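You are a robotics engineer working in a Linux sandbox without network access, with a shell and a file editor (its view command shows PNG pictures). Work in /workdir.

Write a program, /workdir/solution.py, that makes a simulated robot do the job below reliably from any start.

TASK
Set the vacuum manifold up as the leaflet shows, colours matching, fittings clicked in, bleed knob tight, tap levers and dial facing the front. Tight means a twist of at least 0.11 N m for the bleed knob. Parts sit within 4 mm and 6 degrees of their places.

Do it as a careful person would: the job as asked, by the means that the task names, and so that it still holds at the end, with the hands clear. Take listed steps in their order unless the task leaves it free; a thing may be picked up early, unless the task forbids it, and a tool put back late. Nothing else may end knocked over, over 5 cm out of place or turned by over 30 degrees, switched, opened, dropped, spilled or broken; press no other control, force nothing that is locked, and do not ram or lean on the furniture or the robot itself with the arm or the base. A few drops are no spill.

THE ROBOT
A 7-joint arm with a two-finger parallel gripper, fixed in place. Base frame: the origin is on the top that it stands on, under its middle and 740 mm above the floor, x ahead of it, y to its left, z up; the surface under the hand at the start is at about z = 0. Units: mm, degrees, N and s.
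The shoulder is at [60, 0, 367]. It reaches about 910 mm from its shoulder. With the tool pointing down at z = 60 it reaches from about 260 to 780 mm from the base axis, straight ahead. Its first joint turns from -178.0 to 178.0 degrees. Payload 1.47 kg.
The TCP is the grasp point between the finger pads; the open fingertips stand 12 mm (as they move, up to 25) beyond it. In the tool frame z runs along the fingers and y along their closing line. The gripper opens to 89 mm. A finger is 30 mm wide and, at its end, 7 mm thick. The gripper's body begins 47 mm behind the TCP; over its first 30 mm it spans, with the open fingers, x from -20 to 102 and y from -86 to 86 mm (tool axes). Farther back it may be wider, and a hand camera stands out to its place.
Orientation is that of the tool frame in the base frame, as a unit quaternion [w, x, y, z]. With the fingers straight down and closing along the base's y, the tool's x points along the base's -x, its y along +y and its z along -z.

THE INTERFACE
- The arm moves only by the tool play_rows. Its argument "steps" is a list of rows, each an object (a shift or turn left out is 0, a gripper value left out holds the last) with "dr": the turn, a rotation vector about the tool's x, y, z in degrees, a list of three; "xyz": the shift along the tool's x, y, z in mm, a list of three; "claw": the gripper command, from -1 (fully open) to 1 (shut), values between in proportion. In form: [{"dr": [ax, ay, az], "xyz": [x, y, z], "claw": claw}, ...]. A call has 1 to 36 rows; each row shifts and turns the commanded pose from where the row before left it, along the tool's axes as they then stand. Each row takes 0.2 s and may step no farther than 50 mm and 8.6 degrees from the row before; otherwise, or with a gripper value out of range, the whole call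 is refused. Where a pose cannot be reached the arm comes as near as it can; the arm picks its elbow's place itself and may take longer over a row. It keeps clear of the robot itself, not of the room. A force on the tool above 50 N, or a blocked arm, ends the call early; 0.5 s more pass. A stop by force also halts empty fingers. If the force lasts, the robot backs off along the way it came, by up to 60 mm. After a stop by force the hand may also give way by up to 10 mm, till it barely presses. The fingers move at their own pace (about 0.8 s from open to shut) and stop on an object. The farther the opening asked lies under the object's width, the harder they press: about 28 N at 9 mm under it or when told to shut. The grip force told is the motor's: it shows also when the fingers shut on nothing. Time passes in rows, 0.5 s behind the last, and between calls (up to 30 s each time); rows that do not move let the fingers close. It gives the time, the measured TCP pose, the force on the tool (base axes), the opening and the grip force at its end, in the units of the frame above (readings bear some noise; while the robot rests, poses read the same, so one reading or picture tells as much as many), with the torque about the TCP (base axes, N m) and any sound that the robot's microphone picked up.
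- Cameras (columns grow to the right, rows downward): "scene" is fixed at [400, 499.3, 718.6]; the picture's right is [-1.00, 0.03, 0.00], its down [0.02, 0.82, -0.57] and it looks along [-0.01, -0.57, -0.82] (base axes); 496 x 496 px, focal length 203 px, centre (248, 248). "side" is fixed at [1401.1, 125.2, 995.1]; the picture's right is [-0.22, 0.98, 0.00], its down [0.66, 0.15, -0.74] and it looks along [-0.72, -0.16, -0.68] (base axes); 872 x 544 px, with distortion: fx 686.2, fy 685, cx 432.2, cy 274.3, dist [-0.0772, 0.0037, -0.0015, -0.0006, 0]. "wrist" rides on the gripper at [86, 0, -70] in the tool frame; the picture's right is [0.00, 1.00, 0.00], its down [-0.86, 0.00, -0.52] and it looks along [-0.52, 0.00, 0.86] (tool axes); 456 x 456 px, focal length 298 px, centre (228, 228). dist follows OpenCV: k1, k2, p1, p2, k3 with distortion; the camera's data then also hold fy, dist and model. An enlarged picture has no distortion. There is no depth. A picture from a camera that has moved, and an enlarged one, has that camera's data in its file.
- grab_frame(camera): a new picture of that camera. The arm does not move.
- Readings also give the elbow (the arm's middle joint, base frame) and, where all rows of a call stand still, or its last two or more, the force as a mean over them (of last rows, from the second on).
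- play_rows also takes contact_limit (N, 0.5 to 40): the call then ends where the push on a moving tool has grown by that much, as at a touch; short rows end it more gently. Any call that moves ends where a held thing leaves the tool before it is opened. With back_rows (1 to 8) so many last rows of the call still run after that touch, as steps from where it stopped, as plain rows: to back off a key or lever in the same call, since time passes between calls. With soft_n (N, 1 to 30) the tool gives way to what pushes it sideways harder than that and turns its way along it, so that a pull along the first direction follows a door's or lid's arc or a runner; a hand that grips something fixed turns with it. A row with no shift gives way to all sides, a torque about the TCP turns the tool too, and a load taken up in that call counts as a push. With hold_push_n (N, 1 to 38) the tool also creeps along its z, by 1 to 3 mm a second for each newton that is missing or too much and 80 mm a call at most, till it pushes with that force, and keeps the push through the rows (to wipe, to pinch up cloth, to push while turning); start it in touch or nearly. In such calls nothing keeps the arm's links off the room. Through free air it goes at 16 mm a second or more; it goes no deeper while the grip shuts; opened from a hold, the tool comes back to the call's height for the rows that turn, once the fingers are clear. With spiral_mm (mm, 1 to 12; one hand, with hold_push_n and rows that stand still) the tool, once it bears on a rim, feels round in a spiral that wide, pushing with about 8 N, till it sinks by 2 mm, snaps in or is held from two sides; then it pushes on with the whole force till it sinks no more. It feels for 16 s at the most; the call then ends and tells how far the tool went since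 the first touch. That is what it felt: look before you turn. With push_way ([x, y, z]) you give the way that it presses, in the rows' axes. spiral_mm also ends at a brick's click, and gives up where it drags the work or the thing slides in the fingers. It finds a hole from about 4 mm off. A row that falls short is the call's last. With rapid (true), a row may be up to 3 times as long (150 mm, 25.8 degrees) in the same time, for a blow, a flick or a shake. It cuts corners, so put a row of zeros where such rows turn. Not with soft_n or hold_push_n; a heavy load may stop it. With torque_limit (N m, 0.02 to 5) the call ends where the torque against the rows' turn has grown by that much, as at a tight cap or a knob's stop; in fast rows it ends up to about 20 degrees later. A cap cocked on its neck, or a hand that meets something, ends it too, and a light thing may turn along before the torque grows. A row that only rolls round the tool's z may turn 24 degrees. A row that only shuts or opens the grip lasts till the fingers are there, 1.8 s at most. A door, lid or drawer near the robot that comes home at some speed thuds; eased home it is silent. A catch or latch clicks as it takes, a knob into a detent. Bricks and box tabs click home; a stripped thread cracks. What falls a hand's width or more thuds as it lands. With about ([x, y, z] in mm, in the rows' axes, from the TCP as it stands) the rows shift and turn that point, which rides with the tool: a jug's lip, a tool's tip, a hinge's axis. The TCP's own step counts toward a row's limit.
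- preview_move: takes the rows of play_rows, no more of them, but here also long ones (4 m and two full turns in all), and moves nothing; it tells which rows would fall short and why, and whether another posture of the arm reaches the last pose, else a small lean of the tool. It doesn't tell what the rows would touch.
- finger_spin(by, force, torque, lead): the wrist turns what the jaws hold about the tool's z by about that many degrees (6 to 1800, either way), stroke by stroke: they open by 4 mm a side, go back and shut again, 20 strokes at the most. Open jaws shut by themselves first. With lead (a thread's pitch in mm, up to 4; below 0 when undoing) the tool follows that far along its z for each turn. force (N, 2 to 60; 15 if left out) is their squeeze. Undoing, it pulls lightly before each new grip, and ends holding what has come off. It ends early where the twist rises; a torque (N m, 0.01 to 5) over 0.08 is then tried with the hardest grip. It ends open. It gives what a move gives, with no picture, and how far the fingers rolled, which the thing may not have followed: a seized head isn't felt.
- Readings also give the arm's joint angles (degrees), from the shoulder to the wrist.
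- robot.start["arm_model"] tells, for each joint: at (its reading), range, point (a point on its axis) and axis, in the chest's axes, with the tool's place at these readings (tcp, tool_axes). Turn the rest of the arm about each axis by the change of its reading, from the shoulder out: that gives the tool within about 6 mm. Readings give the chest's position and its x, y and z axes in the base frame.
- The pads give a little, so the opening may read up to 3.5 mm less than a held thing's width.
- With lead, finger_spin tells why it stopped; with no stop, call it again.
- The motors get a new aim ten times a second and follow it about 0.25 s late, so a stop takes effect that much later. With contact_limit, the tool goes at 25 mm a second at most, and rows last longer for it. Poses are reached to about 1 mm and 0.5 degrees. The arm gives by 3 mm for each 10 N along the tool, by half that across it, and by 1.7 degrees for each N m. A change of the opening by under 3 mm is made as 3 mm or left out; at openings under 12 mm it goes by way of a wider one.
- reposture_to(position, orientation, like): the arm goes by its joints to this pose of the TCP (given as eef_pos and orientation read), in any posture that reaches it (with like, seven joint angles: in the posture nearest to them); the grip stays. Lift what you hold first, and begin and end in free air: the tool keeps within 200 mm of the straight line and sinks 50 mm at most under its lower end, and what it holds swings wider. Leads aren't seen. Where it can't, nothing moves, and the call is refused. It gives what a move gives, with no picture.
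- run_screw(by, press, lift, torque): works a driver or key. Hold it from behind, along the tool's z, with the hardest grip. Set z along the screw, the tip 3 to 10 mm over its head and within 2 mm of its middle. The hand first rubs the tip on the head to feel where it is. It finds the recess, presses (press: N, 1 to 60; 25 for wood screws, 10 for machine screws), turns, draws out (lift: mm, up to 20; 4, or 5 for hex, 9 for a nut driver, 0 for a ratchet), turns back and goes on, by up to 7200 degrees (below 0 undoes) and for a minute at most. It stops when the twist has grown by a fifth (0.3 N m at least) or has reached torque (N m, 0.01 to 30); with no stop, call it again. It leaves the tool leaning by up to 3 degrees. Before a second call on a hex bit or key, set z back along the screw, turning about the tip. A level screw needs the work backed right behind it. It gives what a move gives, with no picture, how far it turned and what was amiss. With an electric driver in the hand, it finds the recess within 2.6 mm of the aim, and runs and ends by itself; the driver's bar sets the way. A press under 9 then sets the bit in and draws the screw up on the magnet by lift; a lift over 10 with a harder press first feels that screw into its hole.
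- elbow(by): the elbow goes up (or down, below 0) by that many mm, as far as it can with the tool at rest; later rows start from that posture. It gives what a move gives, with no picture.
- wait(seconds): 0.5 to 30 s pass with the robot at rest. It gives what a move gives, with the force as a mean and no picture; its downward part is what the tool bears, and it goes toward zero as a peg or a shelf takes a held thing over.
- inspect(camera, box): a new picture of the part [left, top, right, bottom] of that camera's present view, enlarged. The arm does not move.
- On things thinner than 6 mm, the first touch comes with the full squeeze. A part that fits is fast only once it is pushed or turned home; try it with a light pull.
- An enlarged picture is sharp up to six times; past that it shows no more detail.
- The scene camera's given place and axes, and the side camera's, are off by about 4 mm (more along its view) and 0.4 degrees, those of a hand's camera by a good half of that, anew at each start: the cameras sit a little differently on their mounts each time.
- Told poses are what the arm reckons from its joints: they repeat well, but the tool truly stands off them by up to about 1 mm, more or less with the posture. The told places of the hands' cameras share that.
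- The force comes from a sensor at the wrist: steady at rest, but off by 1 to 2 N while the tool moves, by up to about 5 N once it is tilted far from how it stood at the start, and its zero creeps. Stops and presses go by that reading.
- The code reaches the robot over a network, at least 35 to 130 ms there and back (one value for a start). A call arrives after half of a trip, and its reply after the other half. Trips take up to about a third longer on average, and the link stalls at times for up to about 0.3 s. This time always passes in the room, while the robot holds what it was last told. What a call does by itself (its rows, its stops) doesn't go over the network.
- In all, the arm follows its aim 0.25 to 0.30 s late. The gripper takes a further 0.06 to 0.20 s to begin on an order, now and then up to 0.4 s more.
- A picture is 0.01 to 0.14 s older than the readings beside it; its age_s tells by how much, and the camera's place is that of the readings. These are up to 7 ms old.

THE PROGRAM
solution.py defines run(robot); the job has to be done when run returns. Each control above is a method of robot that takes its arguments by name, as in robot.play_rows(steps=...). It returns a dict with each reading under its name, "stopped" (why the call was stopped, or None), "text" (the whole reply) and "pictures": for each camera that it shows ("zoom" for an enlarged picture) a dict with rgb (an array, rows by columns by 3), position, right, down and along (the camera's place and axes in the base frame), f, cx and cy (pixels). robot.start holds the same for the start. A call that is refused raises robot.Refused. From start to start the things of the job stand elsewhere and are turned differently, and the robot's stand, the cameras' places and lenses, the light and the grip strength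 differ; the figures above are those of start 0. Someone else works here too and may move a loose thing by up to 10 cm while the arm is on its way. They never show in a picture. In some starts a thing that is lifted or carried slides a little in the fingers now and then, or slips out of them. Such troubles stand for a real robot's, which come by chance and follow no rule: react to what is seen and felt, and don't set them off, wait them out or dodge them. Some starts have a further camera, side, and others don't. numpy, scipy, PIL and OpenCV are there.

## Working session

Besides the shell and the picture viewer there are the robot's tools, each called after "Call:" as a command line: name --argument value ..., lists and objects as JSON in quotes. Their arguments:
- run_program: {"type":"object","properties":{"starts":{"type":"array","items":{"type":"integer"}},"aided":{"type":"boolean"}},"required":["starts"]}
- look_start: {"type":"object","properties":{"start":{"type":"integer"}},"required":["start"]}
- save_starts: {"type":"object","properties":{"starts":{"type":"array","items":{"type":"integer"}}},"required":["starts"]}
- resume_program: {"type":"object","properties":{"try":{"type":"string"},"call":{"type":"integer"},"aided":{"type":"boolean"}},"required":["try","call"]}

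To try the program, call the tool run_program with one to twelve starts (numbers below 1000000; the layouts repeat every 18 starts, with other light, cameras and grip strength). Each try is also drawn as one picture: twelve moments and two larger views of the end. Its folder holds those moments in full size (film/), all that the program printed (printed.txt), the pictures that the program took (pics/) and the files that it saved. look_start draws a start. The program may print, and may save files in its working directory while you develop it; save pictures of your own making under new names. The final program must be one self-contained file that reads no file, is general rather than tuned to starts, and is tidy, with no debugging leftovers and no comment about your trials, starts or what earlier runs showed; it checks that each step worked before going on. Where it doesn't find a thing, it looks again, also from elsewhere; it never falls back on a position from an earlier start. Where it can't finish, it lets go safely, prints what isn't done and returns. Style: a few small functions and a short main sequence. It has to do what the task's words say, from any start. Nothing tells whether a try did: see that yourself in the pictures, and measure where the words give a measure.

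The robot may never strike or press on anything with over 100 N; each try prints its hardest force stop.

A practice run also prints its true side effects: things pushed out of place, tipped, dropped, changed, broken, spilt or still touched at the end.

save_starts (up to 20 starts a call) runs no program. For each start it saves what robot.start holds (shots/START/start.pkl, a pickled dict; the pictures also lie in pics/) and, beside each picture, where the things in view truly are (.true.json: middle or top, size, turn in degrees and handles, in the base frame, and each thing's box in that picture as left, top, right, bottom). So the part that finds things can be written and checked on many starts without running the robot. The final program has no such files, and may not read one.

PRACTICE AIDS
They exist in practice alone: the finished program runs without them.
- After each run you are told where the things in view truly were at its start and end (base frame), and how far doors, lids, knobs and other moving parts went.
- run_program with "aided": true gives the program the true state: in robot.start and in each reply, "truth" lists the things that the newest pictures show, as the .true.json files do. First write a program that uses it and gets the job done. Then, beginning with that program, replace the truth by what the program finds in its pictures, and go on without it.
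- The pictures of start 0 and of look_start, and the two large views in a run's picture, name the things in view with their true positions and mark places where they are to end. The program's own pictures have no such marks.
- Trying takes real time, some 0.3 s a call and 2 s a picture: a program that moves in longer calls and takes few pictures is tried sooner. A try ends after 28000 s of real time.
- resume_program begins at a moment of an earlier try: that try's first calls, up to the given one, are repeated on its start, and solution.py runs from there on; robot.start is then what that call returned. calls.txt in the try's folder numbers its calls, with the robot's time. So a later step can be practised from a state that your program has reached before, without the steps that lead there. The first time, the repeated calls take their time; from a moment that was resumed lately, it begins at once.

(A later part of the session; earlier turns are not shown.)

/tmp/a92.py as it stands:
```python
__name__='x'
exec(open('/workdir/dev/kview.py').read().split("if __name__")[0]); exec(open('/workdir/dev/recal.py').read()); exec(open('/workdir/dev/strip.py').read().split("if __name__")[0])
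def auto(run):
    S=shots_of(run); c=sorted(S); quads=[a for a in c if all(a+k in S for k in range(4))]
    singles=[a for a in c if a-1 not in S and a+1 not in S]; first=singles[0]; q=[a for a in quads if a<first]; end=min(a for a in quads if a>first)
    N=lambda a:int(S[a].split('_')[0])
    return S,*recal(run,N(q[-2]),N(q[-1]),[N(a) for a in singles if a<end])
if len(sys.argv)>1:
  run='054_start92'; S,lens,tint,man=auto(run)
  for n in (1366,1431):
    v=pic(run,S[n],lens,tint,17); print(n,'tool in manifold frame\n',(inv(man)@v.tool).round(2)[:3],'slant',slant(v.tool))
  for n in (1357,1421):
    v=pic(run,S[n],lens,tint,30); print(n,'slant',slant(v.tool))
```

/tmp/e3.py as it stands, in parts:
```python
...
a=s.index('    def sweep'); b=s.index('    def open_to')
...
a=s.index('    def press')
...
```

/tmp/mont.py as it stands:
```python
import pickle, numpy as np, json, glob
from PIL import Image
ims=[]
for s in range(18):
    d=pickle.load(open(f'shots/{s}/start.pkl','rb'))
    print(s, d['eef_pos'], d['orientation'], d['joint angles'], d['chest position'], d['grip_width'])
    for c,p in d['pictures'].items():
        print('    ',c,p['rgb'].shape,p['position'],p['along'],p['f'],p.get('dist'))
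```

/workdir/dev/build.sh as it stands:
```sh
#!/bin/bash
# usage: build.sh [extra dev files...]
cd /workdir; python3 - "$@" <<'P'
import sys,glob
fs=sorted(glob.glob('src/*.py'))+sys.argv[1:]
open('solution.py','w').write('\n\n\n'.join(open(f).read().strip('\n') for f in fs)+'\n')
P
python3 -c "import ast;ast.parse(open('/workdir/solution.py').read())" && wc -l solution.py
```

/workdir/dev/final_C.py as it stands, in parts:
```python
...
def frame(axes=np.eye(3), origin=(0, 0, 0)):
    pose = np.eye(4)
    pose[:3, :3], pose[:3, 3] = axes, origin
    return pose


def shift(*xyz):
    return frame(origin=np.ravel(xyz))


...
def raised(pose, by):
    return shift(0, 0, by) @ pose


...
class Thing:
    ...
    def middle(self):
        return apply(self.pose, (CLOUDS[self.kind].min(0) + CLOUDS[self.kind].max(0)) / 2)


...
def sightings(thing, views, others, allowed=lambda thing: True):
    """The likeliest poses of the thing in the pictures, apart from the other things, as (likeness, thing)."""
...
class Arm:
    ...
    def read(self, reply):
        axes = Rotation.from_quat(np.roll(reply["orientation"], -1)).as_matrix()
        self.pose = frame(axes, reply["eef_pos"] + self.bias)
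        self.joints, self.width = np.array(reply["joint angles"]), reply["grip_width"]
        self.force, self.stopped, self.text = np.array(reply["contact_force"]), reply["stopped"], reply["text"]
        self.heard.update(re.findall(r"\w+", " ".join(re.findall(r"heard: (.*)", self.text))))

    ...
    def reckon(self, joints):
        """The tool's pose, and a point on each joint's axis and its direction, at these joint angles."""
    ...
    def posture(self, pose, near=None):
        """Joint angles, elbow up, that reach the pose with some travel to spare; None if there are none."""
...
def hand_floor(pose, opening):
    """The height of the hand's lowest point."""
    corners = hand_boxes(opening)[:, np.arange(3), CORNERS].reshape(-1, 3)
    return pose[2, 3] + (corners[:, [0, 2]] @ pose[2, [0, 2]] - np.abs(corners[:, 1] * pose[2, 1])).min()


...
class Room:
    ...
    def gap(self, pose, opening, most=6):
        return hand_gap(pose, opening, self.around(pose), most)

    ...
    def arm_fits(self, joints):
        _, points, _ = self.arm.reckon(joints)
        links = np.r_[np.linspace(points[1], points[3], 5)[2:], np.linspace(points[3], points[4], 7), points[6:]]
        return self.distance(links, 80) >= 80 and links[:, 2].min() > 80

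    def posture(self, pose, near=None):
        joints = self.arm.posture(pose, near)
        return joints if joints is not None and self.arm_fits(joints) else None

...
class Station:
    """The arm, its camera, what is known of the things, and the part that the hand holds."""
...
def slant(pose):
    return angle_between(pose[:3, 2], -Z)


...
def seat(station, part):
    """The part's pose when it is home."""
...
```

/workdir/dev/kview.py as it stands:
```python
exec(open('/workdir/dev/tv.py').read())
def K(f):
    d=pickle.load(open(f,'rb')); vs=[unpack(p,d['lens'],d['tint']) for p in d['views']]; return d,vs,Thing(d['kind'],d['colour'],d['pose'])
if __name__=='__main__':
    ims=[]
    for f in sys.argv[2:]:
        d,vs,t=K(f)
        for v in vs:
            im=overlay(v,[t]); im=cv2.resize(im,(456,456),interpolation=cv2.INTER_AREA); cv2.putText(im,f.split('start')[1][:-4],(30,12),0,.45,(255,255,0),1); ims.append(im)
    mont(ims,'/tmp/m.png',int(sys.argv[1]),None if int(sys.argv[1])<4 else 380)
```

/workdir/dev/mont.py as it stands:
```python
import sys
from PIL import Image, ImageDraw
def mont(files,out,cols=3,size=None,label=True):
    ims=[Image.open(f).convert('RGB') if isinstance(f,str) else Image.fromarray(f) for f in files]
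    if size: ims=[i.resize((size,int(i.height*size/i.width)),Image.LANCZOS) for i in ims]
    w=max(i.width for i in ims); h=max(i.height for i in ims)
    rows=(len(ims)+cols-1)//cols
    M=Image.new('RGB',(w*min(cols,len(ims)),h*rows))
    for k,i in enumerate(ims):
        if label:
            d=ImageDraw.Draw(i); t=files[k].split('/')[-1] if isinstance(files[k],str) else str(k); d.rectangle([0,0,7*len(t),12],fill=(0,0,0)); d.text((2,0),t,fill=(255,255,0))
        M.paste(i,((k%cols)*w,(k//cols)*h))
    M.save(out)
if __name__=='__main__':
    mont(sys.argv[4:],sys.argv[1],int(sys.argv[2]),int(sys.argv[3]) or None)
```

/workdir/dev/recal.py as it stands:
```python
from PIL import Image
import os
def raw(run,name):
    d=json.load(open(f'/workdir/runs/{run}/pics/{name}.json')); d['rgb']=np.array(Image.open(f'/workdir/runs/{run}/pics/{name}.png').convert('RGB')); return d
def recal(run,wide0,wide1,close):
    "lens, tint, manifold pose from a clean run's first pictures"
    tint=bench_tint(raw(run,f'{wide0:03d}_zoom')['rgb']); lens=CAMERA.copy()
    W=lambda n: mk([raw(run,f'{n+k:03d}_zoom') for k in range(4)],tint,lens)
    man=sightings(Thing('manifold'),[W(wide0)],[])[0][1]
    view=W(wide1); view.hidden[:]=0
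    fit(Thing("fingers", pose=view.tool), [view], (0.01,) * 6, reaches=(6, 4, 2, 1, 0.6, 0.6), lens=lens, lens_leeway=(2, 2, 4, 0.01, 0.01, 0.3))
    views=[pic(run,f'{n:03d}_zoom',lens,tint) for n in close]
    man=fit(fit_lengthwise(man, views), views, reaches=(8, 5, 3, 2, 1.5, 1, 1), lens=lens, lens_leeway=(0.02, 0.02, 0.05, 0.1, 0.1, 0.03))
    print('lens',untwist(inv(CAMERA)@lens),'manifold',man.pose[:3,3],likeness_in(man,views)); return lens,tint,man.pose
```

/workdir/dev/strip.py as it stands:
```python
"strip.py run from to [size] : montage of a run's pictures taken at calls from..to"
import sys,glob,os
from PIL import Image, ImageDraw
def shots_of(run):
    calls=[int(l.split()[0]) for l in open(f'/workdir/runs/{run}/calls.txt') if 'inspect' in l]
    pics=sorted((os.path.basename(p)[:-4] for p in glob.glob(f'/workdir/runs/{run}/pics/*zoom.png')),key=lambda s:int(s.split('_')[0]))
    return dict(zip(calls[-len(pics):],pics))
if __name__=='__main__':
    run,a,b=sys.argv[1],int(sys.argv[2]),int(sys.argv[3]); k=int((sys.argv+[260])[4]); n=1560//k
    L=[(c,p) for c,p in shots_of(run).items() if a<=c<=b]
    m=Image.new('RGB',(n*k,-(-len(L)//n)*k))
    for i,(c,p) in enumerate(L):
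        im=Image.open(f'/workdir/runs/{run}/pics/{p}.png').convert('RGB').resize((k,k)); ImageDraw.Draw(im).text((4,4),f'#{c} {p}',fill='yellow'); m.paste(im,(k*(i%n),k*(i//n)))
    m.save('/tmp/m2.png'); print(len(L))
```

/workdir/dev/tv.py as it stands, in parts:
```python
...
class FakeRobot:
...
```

```bash
cd /workdir; cp -r src dev/src_C; cat dev/hooks.py | head -70; cat dev/full.py; cat dev/state.sh; cat dev/tv.py
```

```text
import pickle, time
np.set_printoptions(precision=2, suppress=True, linewidth=200)
def overlay(view,things,k=1):
    im=cv2.resize(np.clip(view.rgb,0,255).astype(np.uint8),None,fx=k,fy=k,interpolation=cv2.INTER_CUBIC)
    for t in things:
        if t is None or t.pose is None: continue
        for paint,o,_ in draw(t,view):
            if paint!='any': cv2.polylines(im,[np.int32(np.clip((o+.5)*k-.5,-9000,9000)*16)],True,(255,0,255),1,cv2.LINE_AA,4)
    return im
N=[0]
def show(name,view,things):
    N[0]+=1; cv2.imwrite(f'v{N[0]:03d}_{name}.jpg'.replace(' ','_'),overlay(view,things)[...,::-1])
def pack(v): return (np.clip(v.rgb,0,255).astype(np.uint8),v.f,v.centre+.5,v.tool,v.opening)
class Proxy:
    def __init__(s,r,n=0): s._r=r; s.n=n; s.start=r.start; s.Refused=r.Refused
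    def __getattr__(s,k):
        f=getattr(s._r,k)
        def g(**a): s.n+=1; return f(**a)
        return g
def save(st,name):
    d=dict(taken_from=st.taken_from,bias=st.arm.bias,square=[t.square for t in st.things],poses=[t.pose for t in st.things],done=[t.done for t in st.things],lens=st.lens,tint=st.tint,n=st.arm.robot.n,model=st.arm.robot.start['arm_model'],f=st.focal,
           clutter=None if st.clutter is None else {k:np.packbits(v) for k,v in st.clutter.taken.items()},origin=getattr(st,'origin',None),
           held=None if st.held is None else st.things.index(st.held),grasp=None if st.grasp is None else vars(st.grasp))
    open(f'state_{st.arm.robot.n:04d}_{name}.pkl'.replace(' ','_'),'wb').write(pickle.dumps(d))
def begin(robot):
    if 'STATE' not in globals(): return Station(Proxy(robot))
    import base64,gzip; d=pickle.loads(gzip.decompress(base64.b64decode(STATE))); p=Proxy(robot,d['n']); p.start=dict(robot.start,arm_model=d['model'],pictures={'wrist':{'f':d['f']}})
    st=Station(p); st.lens,st.tint=d['lens'],d['tint']
    for t,a,b in zip(st.things,d['poses'],d['done']): t.pose,t.done=a,b
    if d['held'] is not None: st.held,st.grasp=st.things[d['held']],Grasp(**d['grasp'])
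    st.clutter=Clutter(st.manifold.pose); st.taken_from=d.get('taken_from'); st.arm.bias=d.get('bias',np.zeros(3)); st.arm.read(robot.start)
    for t,q in zip(st.things,d.get('square',[])): t.square=q
    for k,v in (d.get('clutter') or {}).items(): t=st.clutter.taken[k]; t[:]=np.unpackbits(v)[:t.size].reshape(t.shape)
    return st
def extra(text):
    return ' | '.join(l for l in text.split('\n') if l.split(':')[0] not in('eef_pos','orientation','contact_force','moment','grip_width','grasp_force','joint angles','elbow','chest position','chest axes','joints allow a turn about the tool\'s z of'))
def showpts(name,view,pts,things=()):
    im=overlay(view,things)
    for P in pts:
        for u,v in view.project(P).round().astype(int):
            if 0<=u<im.shape[1] and 0<=v<im.shape[0]: im[v,u]=(255,255,0) if P[0,2]<20 else (255,0,0)
    N[0]+=1; cv2.imwrite(f'v{N[0]:03d}_{name}.jpg'.replace(' ','_'),im[...,::-1])


def left(st,place): return (inv(st.manifold.pose)[:3,:3]@(st.arm.pose@inv(st.grasp.tool)-place)[:3,3])
def brief(t):
    t=extra(t)
    for a,b in (("the force on the tool changed by as much as was asked; the commanded pose now lies on the row's line, as far along as the tool got",'touch'),('; the commanded pose is now the measured one',''),('it sank and bears again, or is held from two sides','sank'),('the tool went since the first touch','went'),('stopped in row','row')): t=t.replace(a,b)
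    return ' | '.join(x for x in t.split(' | ') if not x.startswith(('t:','mean force')))
def note(st,place,tag): print('   ',tag,'' if place is None else left(st,place).round(1),'F',st.arm.force,'w',st.arm.width,brief(st.arm.text)[:200])
SCORES={}
def note_score(part,score): SCORES[str(part)]=score
def note_plan(st,part,g,place,direct): print(f'{part} #{st.arm.robot.n}','direct' if direct else 'DETOUR','slants %.0f %.0f'%(slant(part.pose@g.tool),slant(place@g.tool)),'w',g.width,g.wide,'' if g.swivel is None else 'SWIVEL %.0f'%np.linalg.norm(untwist(g.swivel)[3:]),'lik %.2f'%SCORES.get(str(part),0),'at',apply(inv(st.manifold.pose),part.middle()).round())
def note_grasp(st,view,part,found):
    T=view.tool; print('    held %.2f'%edge_support(part,view,.25),'' if found is part else 'SLID %s %.2f'%(np.r_[T[:3,:3].T@(found.pose-part.pose)[:3,3],untwist(inv(T)@found.pose@inv(part.pose)@T)[4]][[0,2,3]].round(1),edge_support(found,view,.25)))
    show(f'{part} held',view,[found]); keep('held',st,part,[view])
def note_seen(st,part,found,views):
    print('    seen',untwist(inv(seat(st,part))@found.pose).round(1),'lik %.2f'%likeness_in(found,views),len(views))
    for v in views: show(f'{part} seen',v,[found])
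    keep('seen',st,found,views)
def keep(tag,st,part,views):
    pickle.dump(dict(kind=part.kind,colour=part.colour,pose=part.pose,lens=st.lens,tint=st.tint,views=[pack(v) for v in views],poses=[t.pose for t in st.things]),open(f'k{st.arm.robot.n:04d}_{tag}_{part}.pkl'.replace(' ','_'),'wb'))
def note_host(st,base,found,views):
    print('  host',base,untwist(inv(base.pose)@found.pose)[[0,1,5]].round(1),'lik %.2f'%likeness_in(found,views),len(views)); keep('host',st,base,views)
def note_hover(st,found,view):
    print('    hover lik %.2f shown %.2f'%(likeness_in(found,[view]),view.shows(found.cloud()).mean())); show(f'{found} hover',view,[found]); keep('hover',st,found,[view])
def note_press(arm,rest,sent,gone): print('      .',(arm.force-rest).round(1),gone.round(1),'eased' if sent is None else sent.round(1),'SNAP' if arm.clicked() else '',arm.stopped or '')
def note_pushed(st,height,lean): print('    pushed to %.1f'%height,'lean',lean.round(1),'SNAP' if st.arm.clicked() else 'SILENT')
def note_state(st,name): save(st,name)
def note_stock(st,views):
def run(robot):
    import traceback
    st=begin(robot); t0=time.time(); out=[]; setbacks=[]
    global back_off
    plain=back_off
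    def back_off(s): setbacks.append(s.arm.robot.n); print('  (setback at #%d)'%s.arm.robot.n); plain(s)
    try:
        if st.manifold.pose is None: persist(st,Station.take_stock,tries=3)
        for part in st.parts:
            if not part.done and (host(st,part) is st.manifold or host(st,part).done) and str(part) not in globals().get('SKIP',()):
                save(st,str(part))
                if not persist(st,advance,part,tries=20): print('FAILED',part); out.append(str(part)); part.done=False
                if str(part)==globals().get('STOP') or len(out)>3: break
                if time.time()-t0>5400: out.append('TIME after '+str(part)); break
    except Exception: traceback.print_exc(file=__import__('sys').stdout); out.append('CRASH')
    plain(st); print('\n'*3000+f'calls {st.arm.robot.n} real {time.time()-t0:.0f} cpu {time.process_time():.0f} setbacks {len(setbacks)} failed',out)
#!/bin/bash
# state.sh file.pkl -> /tmp/state.py
echo "STATE='$(gzip -c $1 | base64 -w0)'" > /tmp/state.py; echo $1
import sys,pickle,glob,json,time
for f in sorted(glob.glob('/workdir/src/*.py')): exec(compile(open(f).read(),f,'exec'))
exec(open('/workdir/dev/hooks.py').read())
sys.path.insert(0,'/workdir/dev')
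from mont import mont
TRUTH=json.load(open('/workdir/dev/truth.json'))
def mk(tiles,tint,lens=CAMERA,opening=88.8):
    p=tiles[0]; tool=frame(np.stack([p['right'],p['down'],p['along']],1),p['position'])@inv(CAMERA)
    t=[levelled(q['rgb'],tint) for q in tiles]
    rgb=t[0] if len(t)==1 else np.concatenate([np.concatenate(t[:2],1),np.concatenate(t[2:],1)])
    return View(rgb,p['f'],(p['cx'],p['cy']),tool,lens,opening,tint)
def unpack(p,lens,tint): return View(p[0].astype(np.float32),p[1],p[2],p[3],lens,p[4],tint)
NAMES={'carrier':'vial carrier','lid':'manifold lid','nipple':'brass hose nipple','gauge':'small dial gauge'}
def truth_err(s,t):
    n=NAMES.get(t.kind,str(t)); T=TRUTH[str(int(s)%18)]
    if n not in T: return None
    return t.middle()-T[n]['centre']
class FakeRobot:
    def __init__(s,n): s.start=pickle.load(open(f'/workdir/shots/{int(n)%18}/start.pkl','rb'))
def pic(run,name,lens=CAMERA,tint=np.array([-.11,-.08]),opening=88):
    from PIL import Image
    d=json.load(open(f'/workdir/runs/{run}/pics/{name}.json')); d['rgb']=np.array(Image.open(f'/workdir/runs/{run}/pics/{name}.png').convert('RGB'))
    return mk([d],tint,lens,opening)
def state(run,pat):
    d=pickle.load(open(sorted(glob.glob(f'/workdir/runs/{run}/state_*{pat}*.pkl'))[0],'rb')); s=Station(FakeRobot(run.split('start')[1])); s.lens,s.tint=d['lens'],d['tint']
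    for t,a,b in zip(s.things,d['poses'],d['done']): t.pose,t.done=a,b
    if d['held'] is not None: s.held,s.grasp=s.things[d['held']],Grasp(**d['grasp'])
    s.n=d['n']; return s
def rectify(view,T,xr,yr,k=8,grid=5):
    "picture on the x-y plane of frame T"
    xs=np.arange(xr[0],xr[1],1/k);ys=np.arange(yr[1],yr[0],-1/k)
    P=apply(T,np.stack(np.meshgrid(xs,ys,0),-1)[:,:,0]); uv=np.float32(view.project(P))
    im=cv2.remap(np.uint8(np.clip(view.rgb,0,255)),uv[...,0],uv[...,1],cv2.INTER_CUBIC); ov=im.copy()
    for x in range(int(np.ceil(xr[0]/grid))*grid,int(xr[1])+1,grid): u=int(round((x-xr[0])*k)); cv2.line(ov,(u,0),(u,im.shape[0]),(255,0,255),1)
    for y in range(int(np.ceil(yr[0]/grid))*grid,int(yr[1])+1,grid): v=int(round((yr[1]-y)*k)); cv2.line(ov,(0,v),(im.shape[1],v),(255,0,255),1)
    im=cv2.addWeighted(im,.65,ov,.35,0)
    for x in range(int(np.ceil(xr[0]/grid/2))*grid*2,int(xr[1])+1,2*grid): cv2.putText(im,str(x),(int((x-xr[0])*k)+2,im.shape[0]-4),0,.4,(255,0,255),1)
    for y in range(int(np.ceil(yr[0]/grid/2))*grid*2,int(yr[1])+1,2*grid): cv2.putText(im,str(y),(2,int((yr[1]-y)*k)-2),0,.4,(255,0,255),1)
    return im
def fullstate(run,pat,k=0):
    f=sorted(glob.glob(f'/workdir/runs/{run}/state_*{pat}*.pkl'))[k]; d=pickle.load(open(f,'rb')); s=state(run,f.split('state_')[1][:-4]); s.clutter=Clutter(s.manifold.pose)
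    for k,v in (d.get('clutter') or {}).items(): t=s.clutter.taken[k]; t[:]=np.unpackbits(v)[:t.size].reshape(t.shape)
    return s
def clutmap(s,k=1):
    im=np.zeros((330,500,3),np.uint8)
    for i,l in enumerate(s.clutter.taken): im[...,i]=255*s.clutter.taken[l]
    for t in s.known():
        q=np.round((apply(inv(s.manifold.pose),t.cloud())[:,:2]+(440,380))/2).astype(int); q=q[(q>=0).all(1)&(q<(500,330)).all(1)]; im[q[:,1],q[:,0]]=np.maximum(im[q[:,1],q[:,0]],70)
    return cv2.resize(im[::-1],None,fx=k,fy=k,interpolation=cv2.INTER_NEAREST)
def shots(run,a,b):
    "names of the zoom pictures taken in calls a..b"
    calls=[int(l.split()[0]) for l in open(f'/workdir/runs/{run}/calls.txt') if 'inspect' in l]
    names=sorted((f.split('/')[-1][:-4] for f in glob.glob(f'/workdir/runs/{run}/pics/*zoom.png')),key=lambda n:int(n.split('_')[0]))
    return [n for c,n in zip(calls,names) if a<=c<=b]
```

```bash
cd /workdir; cat > /tmp/r.py <<'E'
def run(robot):
    s=robot.start
    def pose(r): return frame(Rotation.from_quat(np.roll(r["orientation"], -1)).as_matrix(), r["eef_pos"])
    def tell(tag,r):
        print(tag,'pos',r['eef_pos'],'q',r['orientation'],'F',r['contact_force'],'w',r['grip_width'],'J',r['joint angles'],'elbow',r['elbow'],r['stopped'],re.findall(r'heard: (.*)',r['text']))
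        for cam in ('wrist','scene'):
            g=robot.grab_frame(camera=cam)
            for t in g.get('truth',[]):
                if any(k in t.get('name','') for k in ('green cart','green tap','lid','manifold','SPE','green')) and cam=='scene' and 'vial' not in t['name']: print('     ',{k:v for k,v in t.items() if k not in('box','size')})
    tell('start',s); P=pose(s)
    def up(d,n): return robot.play_rows(steps=[{'xyz':(P[:3,:3].T@(Z*d/n)).tolist()}]*n)
    tell('open',robot.play_rows(steps=[{'claw':(44.6-27.4)/45}]))
    for k in range(4): tell(f'up{5*k+5}',up(5,1))
    for k in range(2): tell(f'up{20*k+40}',up(20,1))
    tell('open',robot.play_rows(steps=[{'claw':-0.96}]))
    tell('up',up(60,2))
E
dev/build.sh dev/hooks.py /tmp/r.py
```

```text
1948 solution.py
```

Call:
resume_program --try "054_start92" --call 1439 --aided true

```text
start 92: the program ran to its end; ended at 2374 s after 29 calls; force stops 1, the hardest at 50 N; side effects: none; picture: runs/055_start92/film.png
truly, at the start (base frame, mm): vial carrier middle [87.0, 299.0, 38.0], turned 90.0 degrees; manifold lid middle [213.0, 279.0, 22.0], turned 90.0 degrees; red vial middle [802.0, 267.0, 30.0], turned 94.0 degrees; yellow vial middle [388.0, 436.0, 30.0], turned -166.0 degrees; green vial middle [632.0, 421.0, 30.0], turned -87.0 degrees; blue vial middle [534.0, 413.0, 30.0], turned 101.0 degrees; red tap middle [658.0, 337.0, 28.0], turned -2.0 degrees; red cartridge middle [518.0, 125.0, 8.0], turned 123.0 degrees; yellow tap middle [656.0, 285.0, 28.0], turned -2.0 degrees; yellow cartridge middle [775.0, 431.0, 9.0], turned 17.0 degrees; green tap middle [654.0, 233.0, 28.0], turned -2.0 degrees; green cartridge middle [571.0, 100.0, 8.0], turned -108.0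 degrees; blue tap middle [618.0, 162.0, 7.0], turned 94.0 degrees; blue cartridge middle [702.0, 138.0, 14.0], turned -68.0 degrees; brass hose nipple middle [400.0, 132.0, 8.0], turned 63.0 degrees; small dial gauge middle [470.0, 424.0, 11.0], turned 61.0 degrees
truly, at the end (base frame, mm): vial carrier middle [367.0, 340.0, 55.0], turned -176.0 degrees; manifold lid middle [364.0, 341.0, 110.0], turned 6.0 degrees; red vial middle [287.0, 335.0, 51.0], turned 179.0 degrees; yellow vial middle [330.0, 338.0, 51.0], turned -115.0 degrees; green vial middle [402.0, 342.0, 51.0], turned -20.0 degrees; blue vial middle [447.0, 346.0, 51.0], turned 141.0 degrees; red tap middle [283.0, 324.0, 134.0], turned 6.0 degrees; red cartridge middle [280.0, 324.0, 180.0], turned 148.0 degrees; yellow tap middle [327.0, 329.0, 137.0], turned 6.0 degrees; yellow cartridge middle [324.0, 328.0, 183.0], turned 101.0 degrees; green tap middle [398.0, 336.0, 142.0], turned 7.0 degrees; green cartridge middle [477.0, 191.0, 26.0], turned 48.0 degrees; blue tap middle [442.0, 340.0, 145.0], turned 12.0 degrees; blue cartridge middle [702.0, 138.0, 14.0], turned -68.0 degrees; brass hose nipple middle [305.0, 270.0, 45.0], turned -47.0 degrees; small dial gauge middle [370.0, 275.0, 53.0], turned 4.0 degrees
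, 49.9, -28.6, 117.4, -34.5] elbow [208.0, 246.1, 446.0] None []
      {'name': 'manifold lid', 'centre': [364.0, 341.0, 110.0], 'yaw': 6.0, 'tilt': 7, 'foot_top_z': [77.0, 142.0]}
      {'name': 'green tap', 'centre': [398.0, 336.0, 142.0], 'yaw': 7.0, 'tilt': 7, 'foot_top_z': [123.0, 161.0]}
      {'name': 'green cartridge', 'centre': [477.0, 191.0, 26.0], 'yaw': 48.0, 'tilt': 90, 'foot_top_z': [15.0, 38.0]}
up40 pos [437.5, 349.1, 219.1] q [0.357, 0.613, 0.608, -0.357] F [-0.7, 1.3, 1.0] w 27.2 J [59.9, 62.6, -4.6, 50.3, -29.0, 118.6, -35.4] elbow [206.1, 243.9, 455.2] None []
      {'name': 'manifold lid', 'centre': [364.0, 341.0, 110.0], 'yaw': 6.0, 'tilt': 7, 'foot_top_z': [77.0, 142.0]}
      {'name': 'green tap', 'centre': [398.0, 336.0, 142.0], 'yaw': 7.0, 'tilt': 7, 'foot_top_z': [123.0, 161.0]}
      {'name': 'green cartridge', 'centre': [477.0, 191.0, 26.0], 'yaw': 48.0, 'tilt': 90, 'foot_top_z': [15.0, 38.0]}
up60 pos [437.4, 349.6, 239.8] q [0.357, 0.613, 0.608, -0.357] F [-0.6, 1.6, 1.6] w 27.2 J [60.2, 61.3, -4.8, 49.4, -29.4, 120.5, -36.6] elbow [204.0, 242.9, 462.1] None []
      {'name': 'manifold lid', 'centre': [364.0, 341.0, 110.0], 'yaw': 6.0, 'tilt': 7, 'foot_top_z': [77.0, 142.0]}
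      {'name': 'green tap', 'centre': [398.0, 336.0, 142.0], 'yaw': 7.0, 'tilt': 7, 'foot_top_z': [123.0, 161.0]}
      {'name': 'green cartridge', 'centre': [477.0, 191.0, 26.0], 'yaw': 48.0, 'tilt': 90, 'foot_top_z': [15.0, 38.0]}
open pos [437.4, 349.5, 239.4] q [0.358, 0.613, 0.608, -0.357] F [-0.4, 1.6, 1.4] w 87.1 J [60.2, 61.4, -4.8, 49.3, -29.4, 120.6, -36.6] elbow [203.9, 243.1, 461.0] None []
      {'name': 'manifold lid', 'centre': [364.0, 341.0, 110.0], 'yaw': 6.0, 'tilt': 7, 'foot_top_z': [77.0, 142.0]}
      {'name': 'green tap', 'centre': [398.0, 336.0, 142.0], 'yaw': 7.0, 'tilt': 7, 'foot_top_z': [123.0, 161.0]}
      {'name': 'green cartridge', 'centre': [477.0, 191.0, 26.0], 'yaw': 48.0, 'tilt': 90, 'foot_top_z': [15.0, 38.0]}
up pos [437.3, 349.8, 299.5] q [0.357, 0.613, 0.608, -0.357] F [-0.5, 1.6, 0.9] w 87.1 J [60.8, 58.9, -5.8, 44.5, -31.3, 126.7, -41.4] elbow [200.1, 240.0, 474.0] None []
      {'name': 'manifold lid', 'centre': [364.0, 341.0, 110.0], 'yaw': 6.0, 'tilt': 7, 'foot_top_z': [77.0, 142.0]}
      {'name': 'green tap', 'centre': [398.0, 336.0, 142.0], 'yaw': 7.0, 'tilt': 7, 'foot_top_z': [123.0, 161.0]}
      {'name': 'green cartridge', 'centre': [477.0, 191.0, 26.0], 'yaw': 48.0, 'tilt': 90, 'foot_top_z': [15.0, 38.0]}
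```

```bash
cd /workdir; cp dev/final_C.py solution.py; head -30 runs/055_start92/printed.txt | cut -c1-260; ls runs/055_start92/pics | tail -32
```

```text
start pos [438.3, 349.0, 179.8] q [0.358, 0.613, 0.607, -0.357] F [2.9, 1.7, 1.2] w 16.8 J [59.6, 66.3, -4.4, 49.9, -28.2, 115.8, -33.5] elbow [209.9, 246.9, 437.1] None []
      {'name': 'manifold lid', 'centre': [364.0, 340.0, 110.0], 'yaw': 6.0, 'tilt': 7, 'foot_top_z': [77.0, 142.0]}
      {'name': 'green tap', 'centre': [398.0, 336.0, 142.0], 'yaw': 7.0, 'tilt': 7, 'foot_top_z': [123.0, 161.0]}
      {'name': 'green cartridge', 'centre': [438.0, 328.0, 181.0], 'yaw': 68.0, 'tilt': 1, 'foot_top_z': [145.0, 217.0]}
open pos [437.0, 349.9, 179.7] q [0.358, 0.613, 0.607, -0.357] F [-0.2, 1.6, 1.3] w 27.2 J [59.7, 66.3, -4.3, 49.8, -28.2, 115.9, -33.4] elbow [210.0, 248.1, 437.2] None []
      {'name': 'manifold lid', 'centre': [364.0, 341.0, 110.0], 'yaw': 6.0, 'tilt': 7, 'foot_top_z': [77.0, 142.0]}
      {'name': 'green tap', 'centre': [398.0, 336.0, 142.0], 'yaw': 7.0, 'tilt': 7, 'foot_top_z': [123.0, 161.0]}
      {'name': 'green cartridge', 'centre': [477.0, 191.0, 26.0], 'yaw': 48.0, 'tilt': 90, 'foot_top_z': [15.0, 38.0]}
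up5 pos [437.0, 349.8, 185.1] q [0.358, 0.613, 0.607, -0.357] F [-0.3, 1.7, 1.1] w 27.2 J [59.7, 65.8, -4.3, 50.0, -28.3, 116.2, -33.6] elbow [208.8, 247.1, 439.2] None []
      {'name': 'manifold lid', 'centre': [364.0, 341.0, 110.0], 'yaw': 6.0, 'tilt': 7, 'foot_top_z': [77.0, 142.0]}
      {'name': 'green tap', 'centre': [398.0, 336.0, 142.0], 'yaw': 7.0, 'tilt': 7, 'foot_top_z': [123.0, 161.0]}
      {'name': 'green cartridge', 'centre': [477.0, 191.0, 26.0], 'yaw': 48.0, 'tilt': 90, 'foot_top_z': [15.0, 38.0]}
up10 pos [437.0, 349.6, 190.0] q [0.358, 0.613, 0.607, -0.357] F [-0.5, 1.6, 1.3] w 27.2 J [59.7, 65.3, -4.4, 50.1, -28.4, 116.5, -33.9] elbow [208.9, 247.0, 442.0] None []
      {'name': 'manifold lid', 'centre': [364.0, 341.0, 110.0], 'yaw': 6.0, 'tilt': 7, 'foot_top_z': [77.0, 142.0]}
      {'name': 'green tap', 'centre': [398.0, 336.0, 142.0], 'yaw': 7.0, 'tilt': 7, 'foot_top_z': [123.0, 161.0]}
      {'name': 'green cartridge', 'centre': [477.0, 191.0, 26.0], 'yaw': 48.0, 'tilt': 90, 'foot_top_z': [15.0, 38.0]}
up15 pos [437.1, 349.7, 194.3] q [0.358, 0.613, 0.607, -0.357] F [-0.5, 1.5, 1.2] w 27.2 J [59.8, 64.8, -4.4, 50.2, -28.4, 116.9, -34.1] elbow [207.9, 246.1, 444.1] None []
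      {'name': 'manifold lid', 'centre': [364.0, 341.0, 110.0], 'yaw': 6.0, 'tilt': 7, 'foot_top_z': [77.0, 142.0]}
      {'name': 'green tap', 'centre': [398.0, 336.0, 142.0], 'yaw': 7.0, 'tilt': 7, 'foot_top_z': [123.0, 161.0]}
      {'name': 'green cartridge', 'centre': [477.0, 191.0, 26.0], 'yaw': 48.0, 'tilt': 90, 'foot_top_z': [15.0, 38.0]}
up20 pos [438.2, 349.8, 200.2] q [0.357, 0.613, 0.607, -0.358] F [-0.6, 1.5, 1.1] w 27.2 J [59.8, 64.5, -4.5, 49.9, -28.6, 117.4, -34.5] elbow [208.0, 246.1, 446.0] None []
      {'name': 'manifold lid', 'centre': [364.0, 341.0, 110.0], 'yaw': 6.0, 'tilt': 7, 'foot_top_z': [77.0, 142.0]}
      {'name': 'green tap', 'centre': [398.0, 336.0, 142.0], 'yaw': 7.0, 'tilt': 7, 'foot_top_z': [123.0, 161.0]}
      {'name': 'green cartridge', 'centre': [477.0, 191.0, 26.0], 'yaw': 48.0, 'tilt': 90, 'foot_top_z': [15.0, 38.0]}
up40 pos [437.5, 349.1, 219.1] q [0.357, 0.613, 0.608, -0.357] F [-0.7, 1.3, 1.0] w 27.2 J [59.9, 62.6, -4.6, 50.3, -29.0, 118.6, -35.4] elbow [206.1, 243.9, 455.2] None []
      {'name': 'manifold lid', 'centre': [364.0, 341.0, 110.0], 'yaw': 6.0, 'tilt': 7, 'foot_top_z': [77.0, 142.0]}
      {'name': 'green tap', 'centre': [398.0, 336.0, 142.0], 'yaw': 7.0, 'tilt': 7, 'foot_top_z': [123.0, 161.0]}
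      {'name': 'green cartridge', 'centre': [477.0, 191.0, 26.0], 'yaw': 48.0, 'tilt': 90, 'foot_top_z': [15.0, 38.0]}
up60 pos [437.4, 349.6, 239.8] q [0.357, 0.613, 0.608, -0.357] F [-0.6, 1.6, 1.6] w 27.2 J [60.2, 61.3, -4.8, 49.4, -29.4, 120.5, -36.6] elbow [204.0, 242.9, 462.1] None []
      {'name': 'manifold lid', 'centre': [364.0, 341.0, 110.0], 'yaw': 6.0, 'tilt': 7, 'foot_top_z': [77.0, 142.0]}
1515_wrist.json
1515_wrist.png
1516_scene.json
1516_scene.png
1518_wrist.json
1518_wrist.png
1519_scene.json
1519_scene.png
1521_wrist.json
1521_wrist.png
1522_scene.json
1522_scene.png
1524_wrist.json
1524_wrist.png
1525_scene.json
1525_scene.png
1527_wrist.json
1527_wrist.png
1528_scene.json
1528_scene.png
1530_wrist.json
1530_wrist.png
1531_scene.json
1531_scene.png
1533_wrist.json
1533_wrist.png
1534_scene.json
1534_scene.png
1536_wrist.json
1536_wrist.png
1537_scene.json
1537_scene.png
```

```bash
cd /workdir; rm -f /tmp/m2.png; python3 dev/strip.py 054_start92 1385 1452 390; sed -n 1385,1424p runs/054_start92/calls.txt | tr '\n' ';'; ls runs/055_start92/pics | head -5; ls runs/055_start92/film runs/054_start92/film
```

```text
8
1385 2286.2 s reposture_to;1386 2287.9 s reposture_to;1387 2289.6 s reposture_to;1388 2291.5 s reposture_to;1389 2293.2 s reposture_to;1390 2295.1 s reposture_to;1391 2296.2 s wait;1392 2296.3 s inspect;1393 2297.3 s play_rows;1394 2299.3 s reposture_to;1395 2301.1 s reposture_to;1396 2302.8 s reposture_to;1397 2304.6 s reposture_to;1398 2305.7 s wait;1399 2305.8 s inspect;1400 2307.4 s reposture_to;1401 2308.9 s reposture_to;1402 2310.0 s wait;1403 2310.1 s inspect;1404 2313.3 s reposture_to;1405 2314.8 s reposture_to;1406 2315.9 s wait;1407 2316.0 s inspect;1408 2317.9 s play_rows;1409 2319.4 s reposture_to;1410 2321.0 s reposture_to;1411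 2322.5 s reposture_to;1412 2323.5 s play_rows;1413 2324.6 s wait;1414 2324.7 s inspect;1415 2329.6 s play_rows;1416 2331.4 s reposture_to;1417 2333.1 s reposture_to;1418 2334.8 s reposture_to;1419 2335.8 s play_rows;1420 2336.9 s wait;1421 2337.1 s inspect;1422 2341.2 s play_rows;1423 2342.7 s play_rows;1424 2343.9 s play_rows;1509_wrist.json
1509_wrist.png
1510_scene.json
1510_scene.png
1512_wrist.json
runs/054_start92/film:
00_0s.png
01_99s.png
02_158s.png
03_346s.png
04_652s.png
05_901s.png
06_1235s.png
07_1520s.png
08_2073s.png
09_2829s.png
10_3137s.png
11_3606s.png

runs/055_start92/film:
00_0s.png
01_99s.png
02_223s.png
03_346s.png
04_652s.png
05_1001s.png
06_1372s.png
07_1869s.png
08_2365s.png
09_2368s.png
10_2371s.png
11_2374s.png
```

View /tmp/m2.png

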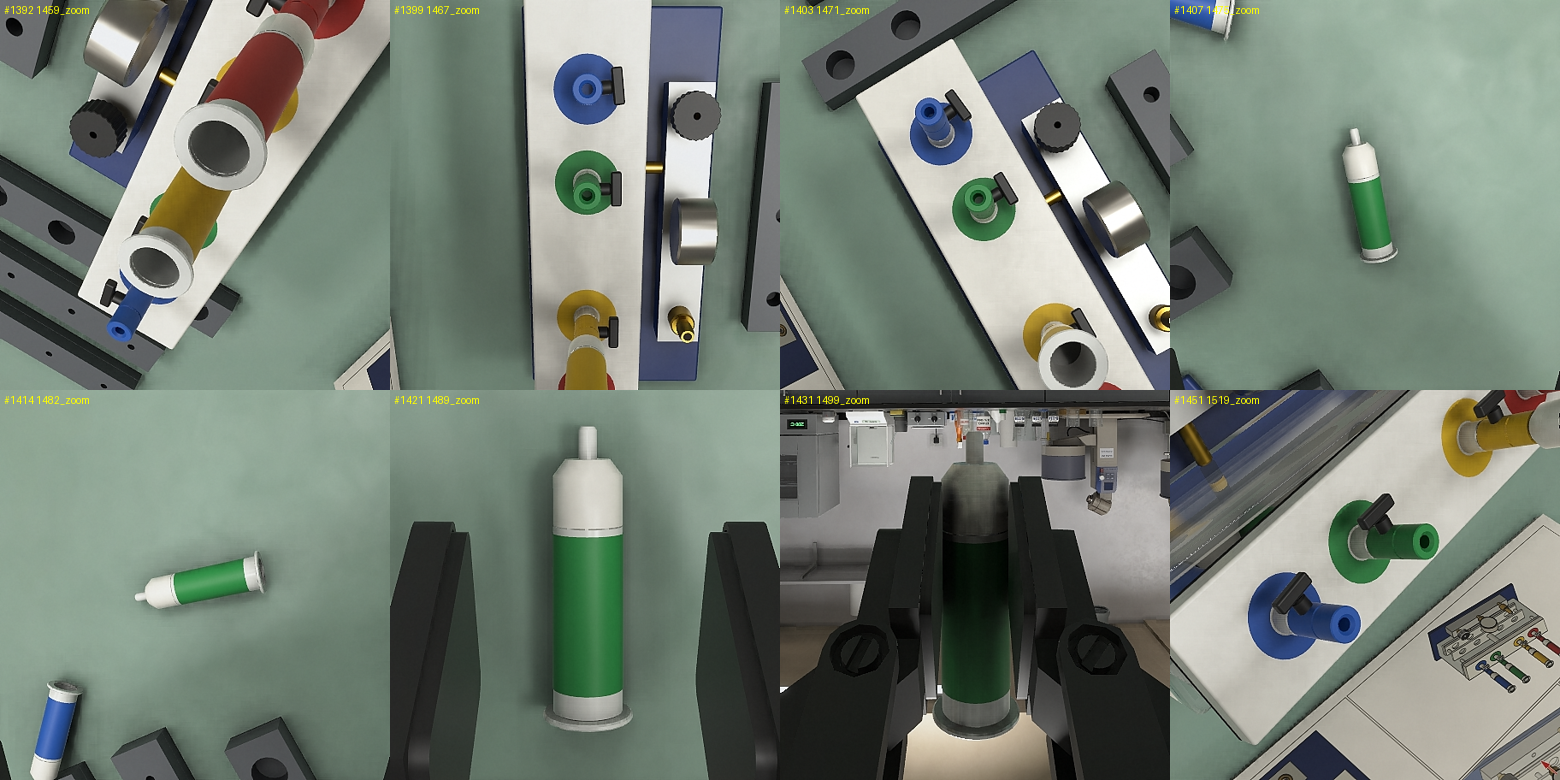

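```bash
cd /workdir; cat > /tmp/b92.py <<'E'
import sys; sys.argv=sys.argv[:1]
exec(open('/tmp/a92.py').read())
run='054_start92'; S,lens,tint,man=auto(run)
st=Station(FakeRobot(92)); st.lens,st.tint=lens,tint; st.manifold.pose=man; st.leaflet.pose=man@shift(0,135,0)
for p in st.parts:
    if not (p.kind=='cartridge' and p.colour in('green','blue')): p.pose=seat(st,p); p.done=True
part=st.part('cartridge','green')
v1=pic(run,S[1421],lens,tint,31); v2=pic(run,S[1431],lens,tint,17)
sc,f=sightings(part,[v1],[])[0]; print(sc,f.middle(),'hover',v1.tool.round(2)); print('over',v2.tool.round(2))
pick_pose=raised(v1.tool,0)
pickle.dump((man,lens,tint,v1.tool,v2.tool,f.pose),open('/tmp/b92.pkl','wb'))
arm=st.arm
J2=np.array([59.6, 66.3, -4.4, 49.9, -28.2, 115.8, -33.5]); print('reckon err',arm.reckon(J2)[0][:3,3])
for h in (100,130,160,200,250):
    up=raised(v1.tool,h-v1.tool[2,3]); a=arm.posture(up); b=arm.posture(v2.tool)
    print(h,a.round(),b.round())
    room=st.room(part)
    place=seat(st,part)
    load=np.zeros((1,3))
    for j in np.linspace(a,b,25):
        P=arm.reckon(j)[0]; print('    ',P[:3,3].round(),'slant %.0f'%slant(P),'gap %.0f'%room.gap(P,17,40),'floor %.0f'%hand_floor(P,17),room.arm_fits(j))
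    if h>=130: break
E
OMP_NUM_THREADS=1 python3 -u /tmp/b92.py
```

```text
lens [-1.2   1.41 -0.47 -0.02  0.13 -0.03] manifold [400.4  332.38  -0.03] 0.8861853175109345
0.9176716742561787 [571.37  99.28   8.8 ] hover [[  0.82  -0.31   0.48 570.64]
 [ -0.27  -0.95  -0.15 100.05]
 [  0.5   -0.    -0.87 123.23]
 [  0.     0.     0.     1.  ]]
over [[  0.     1.     0.   434.56]
 [  0.5   -0.    -0.86 351.19]
 [ -0.86   0.    -0.5  213.11]
 [  0.     0.     0.     1.  ]]
reckon err [438.23 348.99 179.75]
100 [ 52.  36. -43. 134. -38.  -9.  77.] [ 60.  62.  -5.  52. -28. 117. -35.]
     [571. 100. 100.] slant 30 gap 40 floor 71 True
     [580. 108.  98.] slant 30 gap 40 floor 68 True
     [589. 117.  96.] slant 31 gap 40 floor 65 True
     [596. 126.  96.] slant 32 gap 40 floor 64 True
     [602. 137.  96.] slant 33 gap 40 floor 64 True
     [607. 148.  97.] slant 35 gap 40 floor 65 True
     [611. 160.  99.] slant 36 gap 40 floor 67 True
     [613. 172. 101.] slant 37 gap 40 floor 69 True
     [613. 184. 104.] slant 39 gap 40 floor 73 True
     [612. 197. 107.] slant 40 gap 40 floor 77 True
     [610. 210. 111.] slant 42 gap 40 floor 82 True
     [605. 223. 115.] slant 43 gap 33 floor 86 True
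     [600. 236. 120.] slant 45 gap 27 floor 90 True
     [592. 249. 125.] slant 46 gap 20 floor 94 True
     [584. 261. 130.] slant 47 gap 12 floor 99 True
     [574. 273. 136.] slant 48 gap 10 floor 105 True
     [562. 285. 143.] slant 50 gap 14 floor 111 True
     [549. 296. 150.] slant 51 gap 4 floor 118 True
     [535. 306. 157.] slant 52 gap 2 floor 122 True
     [521. 315. 165.] slant 53 gap 12 floor 123 True
     [505. 324. 173.] slant 55 gap 10 floor 125 True
     [488. 332. 182.] slant 56 gap 8 floor 129 True
     [471. 339. 192.] slant 57 gap 20 floor 134 True
     [453. 346. 202.] slant 58 gap 28 floor 141 True
     [435. 351. 213.] slant 60 gap 33 floor 150 True
130 [ 31.  24. -23. 130. -74.   5. 102.] [ 60.  62.  -5.  52. -28. 117. -35.]
     [571. 100. 130.] slant 30 gap 40 floor 101 True
     [589. 103. 134.] slant 32 gap 40 floor 104 True
     [605. 107. 138.] slant 35 gap 40 floor 107 True
     [619. 112. 143.] slant 37 gap 40 floor 112 True
     [631. 119. 149.] slant 40 gap 40 floor 117 True
     [641. 127. 154.] slant 42 gap 40 floor 122 True
     [649. 136. 160.] slant 44 gap 40 floor 128 True
     [654. 145. 166.] slant 46 gap 40 floor 134 True
     [657. 156. 171.] slant 47 gap 40 floor 139 True
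     [658. 168. 176.] slant 49 gap 40 floor 145 True
     [656. 180. 180.] slant 50 gap 40 floor 151 True
     [653. 192. 184.] slant 51 gap 40 floor 156 True
     [647. 205. 188.] slant 52 gap 40 floor 160 True
     [638. 218. 191.] slant 53 gap 40 floor 162 True
     [628. 232. 194.] slant 54 gap 40 floor 164 True
     [616. 245. 196.] slant 54 gap 40 floor 166 True
     [602. 258. 197.] slant 55 gap 40 floor 167 True
     [586. 271. 199.] slant 55 gap 40 floor 168 True
     [568. 284. 200.] slant 56 gap 40 floor 167 True
     [549. 297. 202.] slant 56 gap 38 floor 160 True
     [528. 309. 203.] slant 57 gap 40 floor 155 True
     [506. 320. 205.] slant 57 gap 37 floor 151 True
     [483. 331. 207.] slant 58 gap 33 floor 148 True
     [459. 342. 210.] slant 59 gap 34 floor 148 True
     [435. 351. 213.] slant 60 gap 33 floor 150 True
```

```bash
cd /workdir; sed -n 392,440p runs/054_start102/calls.txt | tr '\n' ';'; echo; head -8 runs/054_start102/printed.txt | cut -c1-200; rm -f /tmp/m2.png; python3 dev/strip.py 054_start102 385 440 390
```

```text
392 513.8 s reposture_to;393 514.9 s wait;394 515.0 s inspect;395 519.3 s play_rows;396 521.1 s reposture_to;397 522.7 s reposture_to;398 524.4 s reposture_to;399 526.0 s reposture_to;400 527.1 s wait;401 527.2 s inspect;402 530.7 s play_rows;403 532.3 s play_rows;404 534.0 s play_rows;405 535.3 s play_rows;406 536.6 s play_rows;407 538.0 s reposture_to;408 539.5 s reposture_to;409 541.0 s reposture_to;410 542.0 s wait;411 542.1 s inspect;412 546.1 s play_rows;413 547.8 s play_rows;414 549.0 s play_rows;415 550.6 s play_rows;416 551.6 s play_rows;417 553.1 s play_rows;418 554.6 s reposture_to;419 555.6 s wait;420 555.7 s inspect;421 557.7 s reposture_to;422 559.4 s reposture_to;423 560.4 s wait;424 560.5 s inspect;425 562.2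 s play_rows;426 563.0 s play_rows;427 563.9 s play_rows;428 565.7 s reposture_to;429 566.8 s wait;430 566.9 s inspect;431 568.5 s reposture_to;432 569.9 s reposture_to;433 571.0 s wait;434 571.0 s inspect;435 572.8 s play_rows;436 574.7 s reposture_to;437 575.8 s wait;438 575.9 s inspect;439 577.8 s reposture_to;440 579.5 s reposture_to;
Setback: the manifold is nowhere to be seen.
Setback: the knob is not seen in its hole.
Setback: the fingers did not shut on the knob as they should.
Setback: the knob has moved.
Setback: the knob has moved.
Setback: the fingers did not shut on the knob as they should.
Setback: the knob has moved.
Setback: the fingers did not shut on the knob as they should.
9
```

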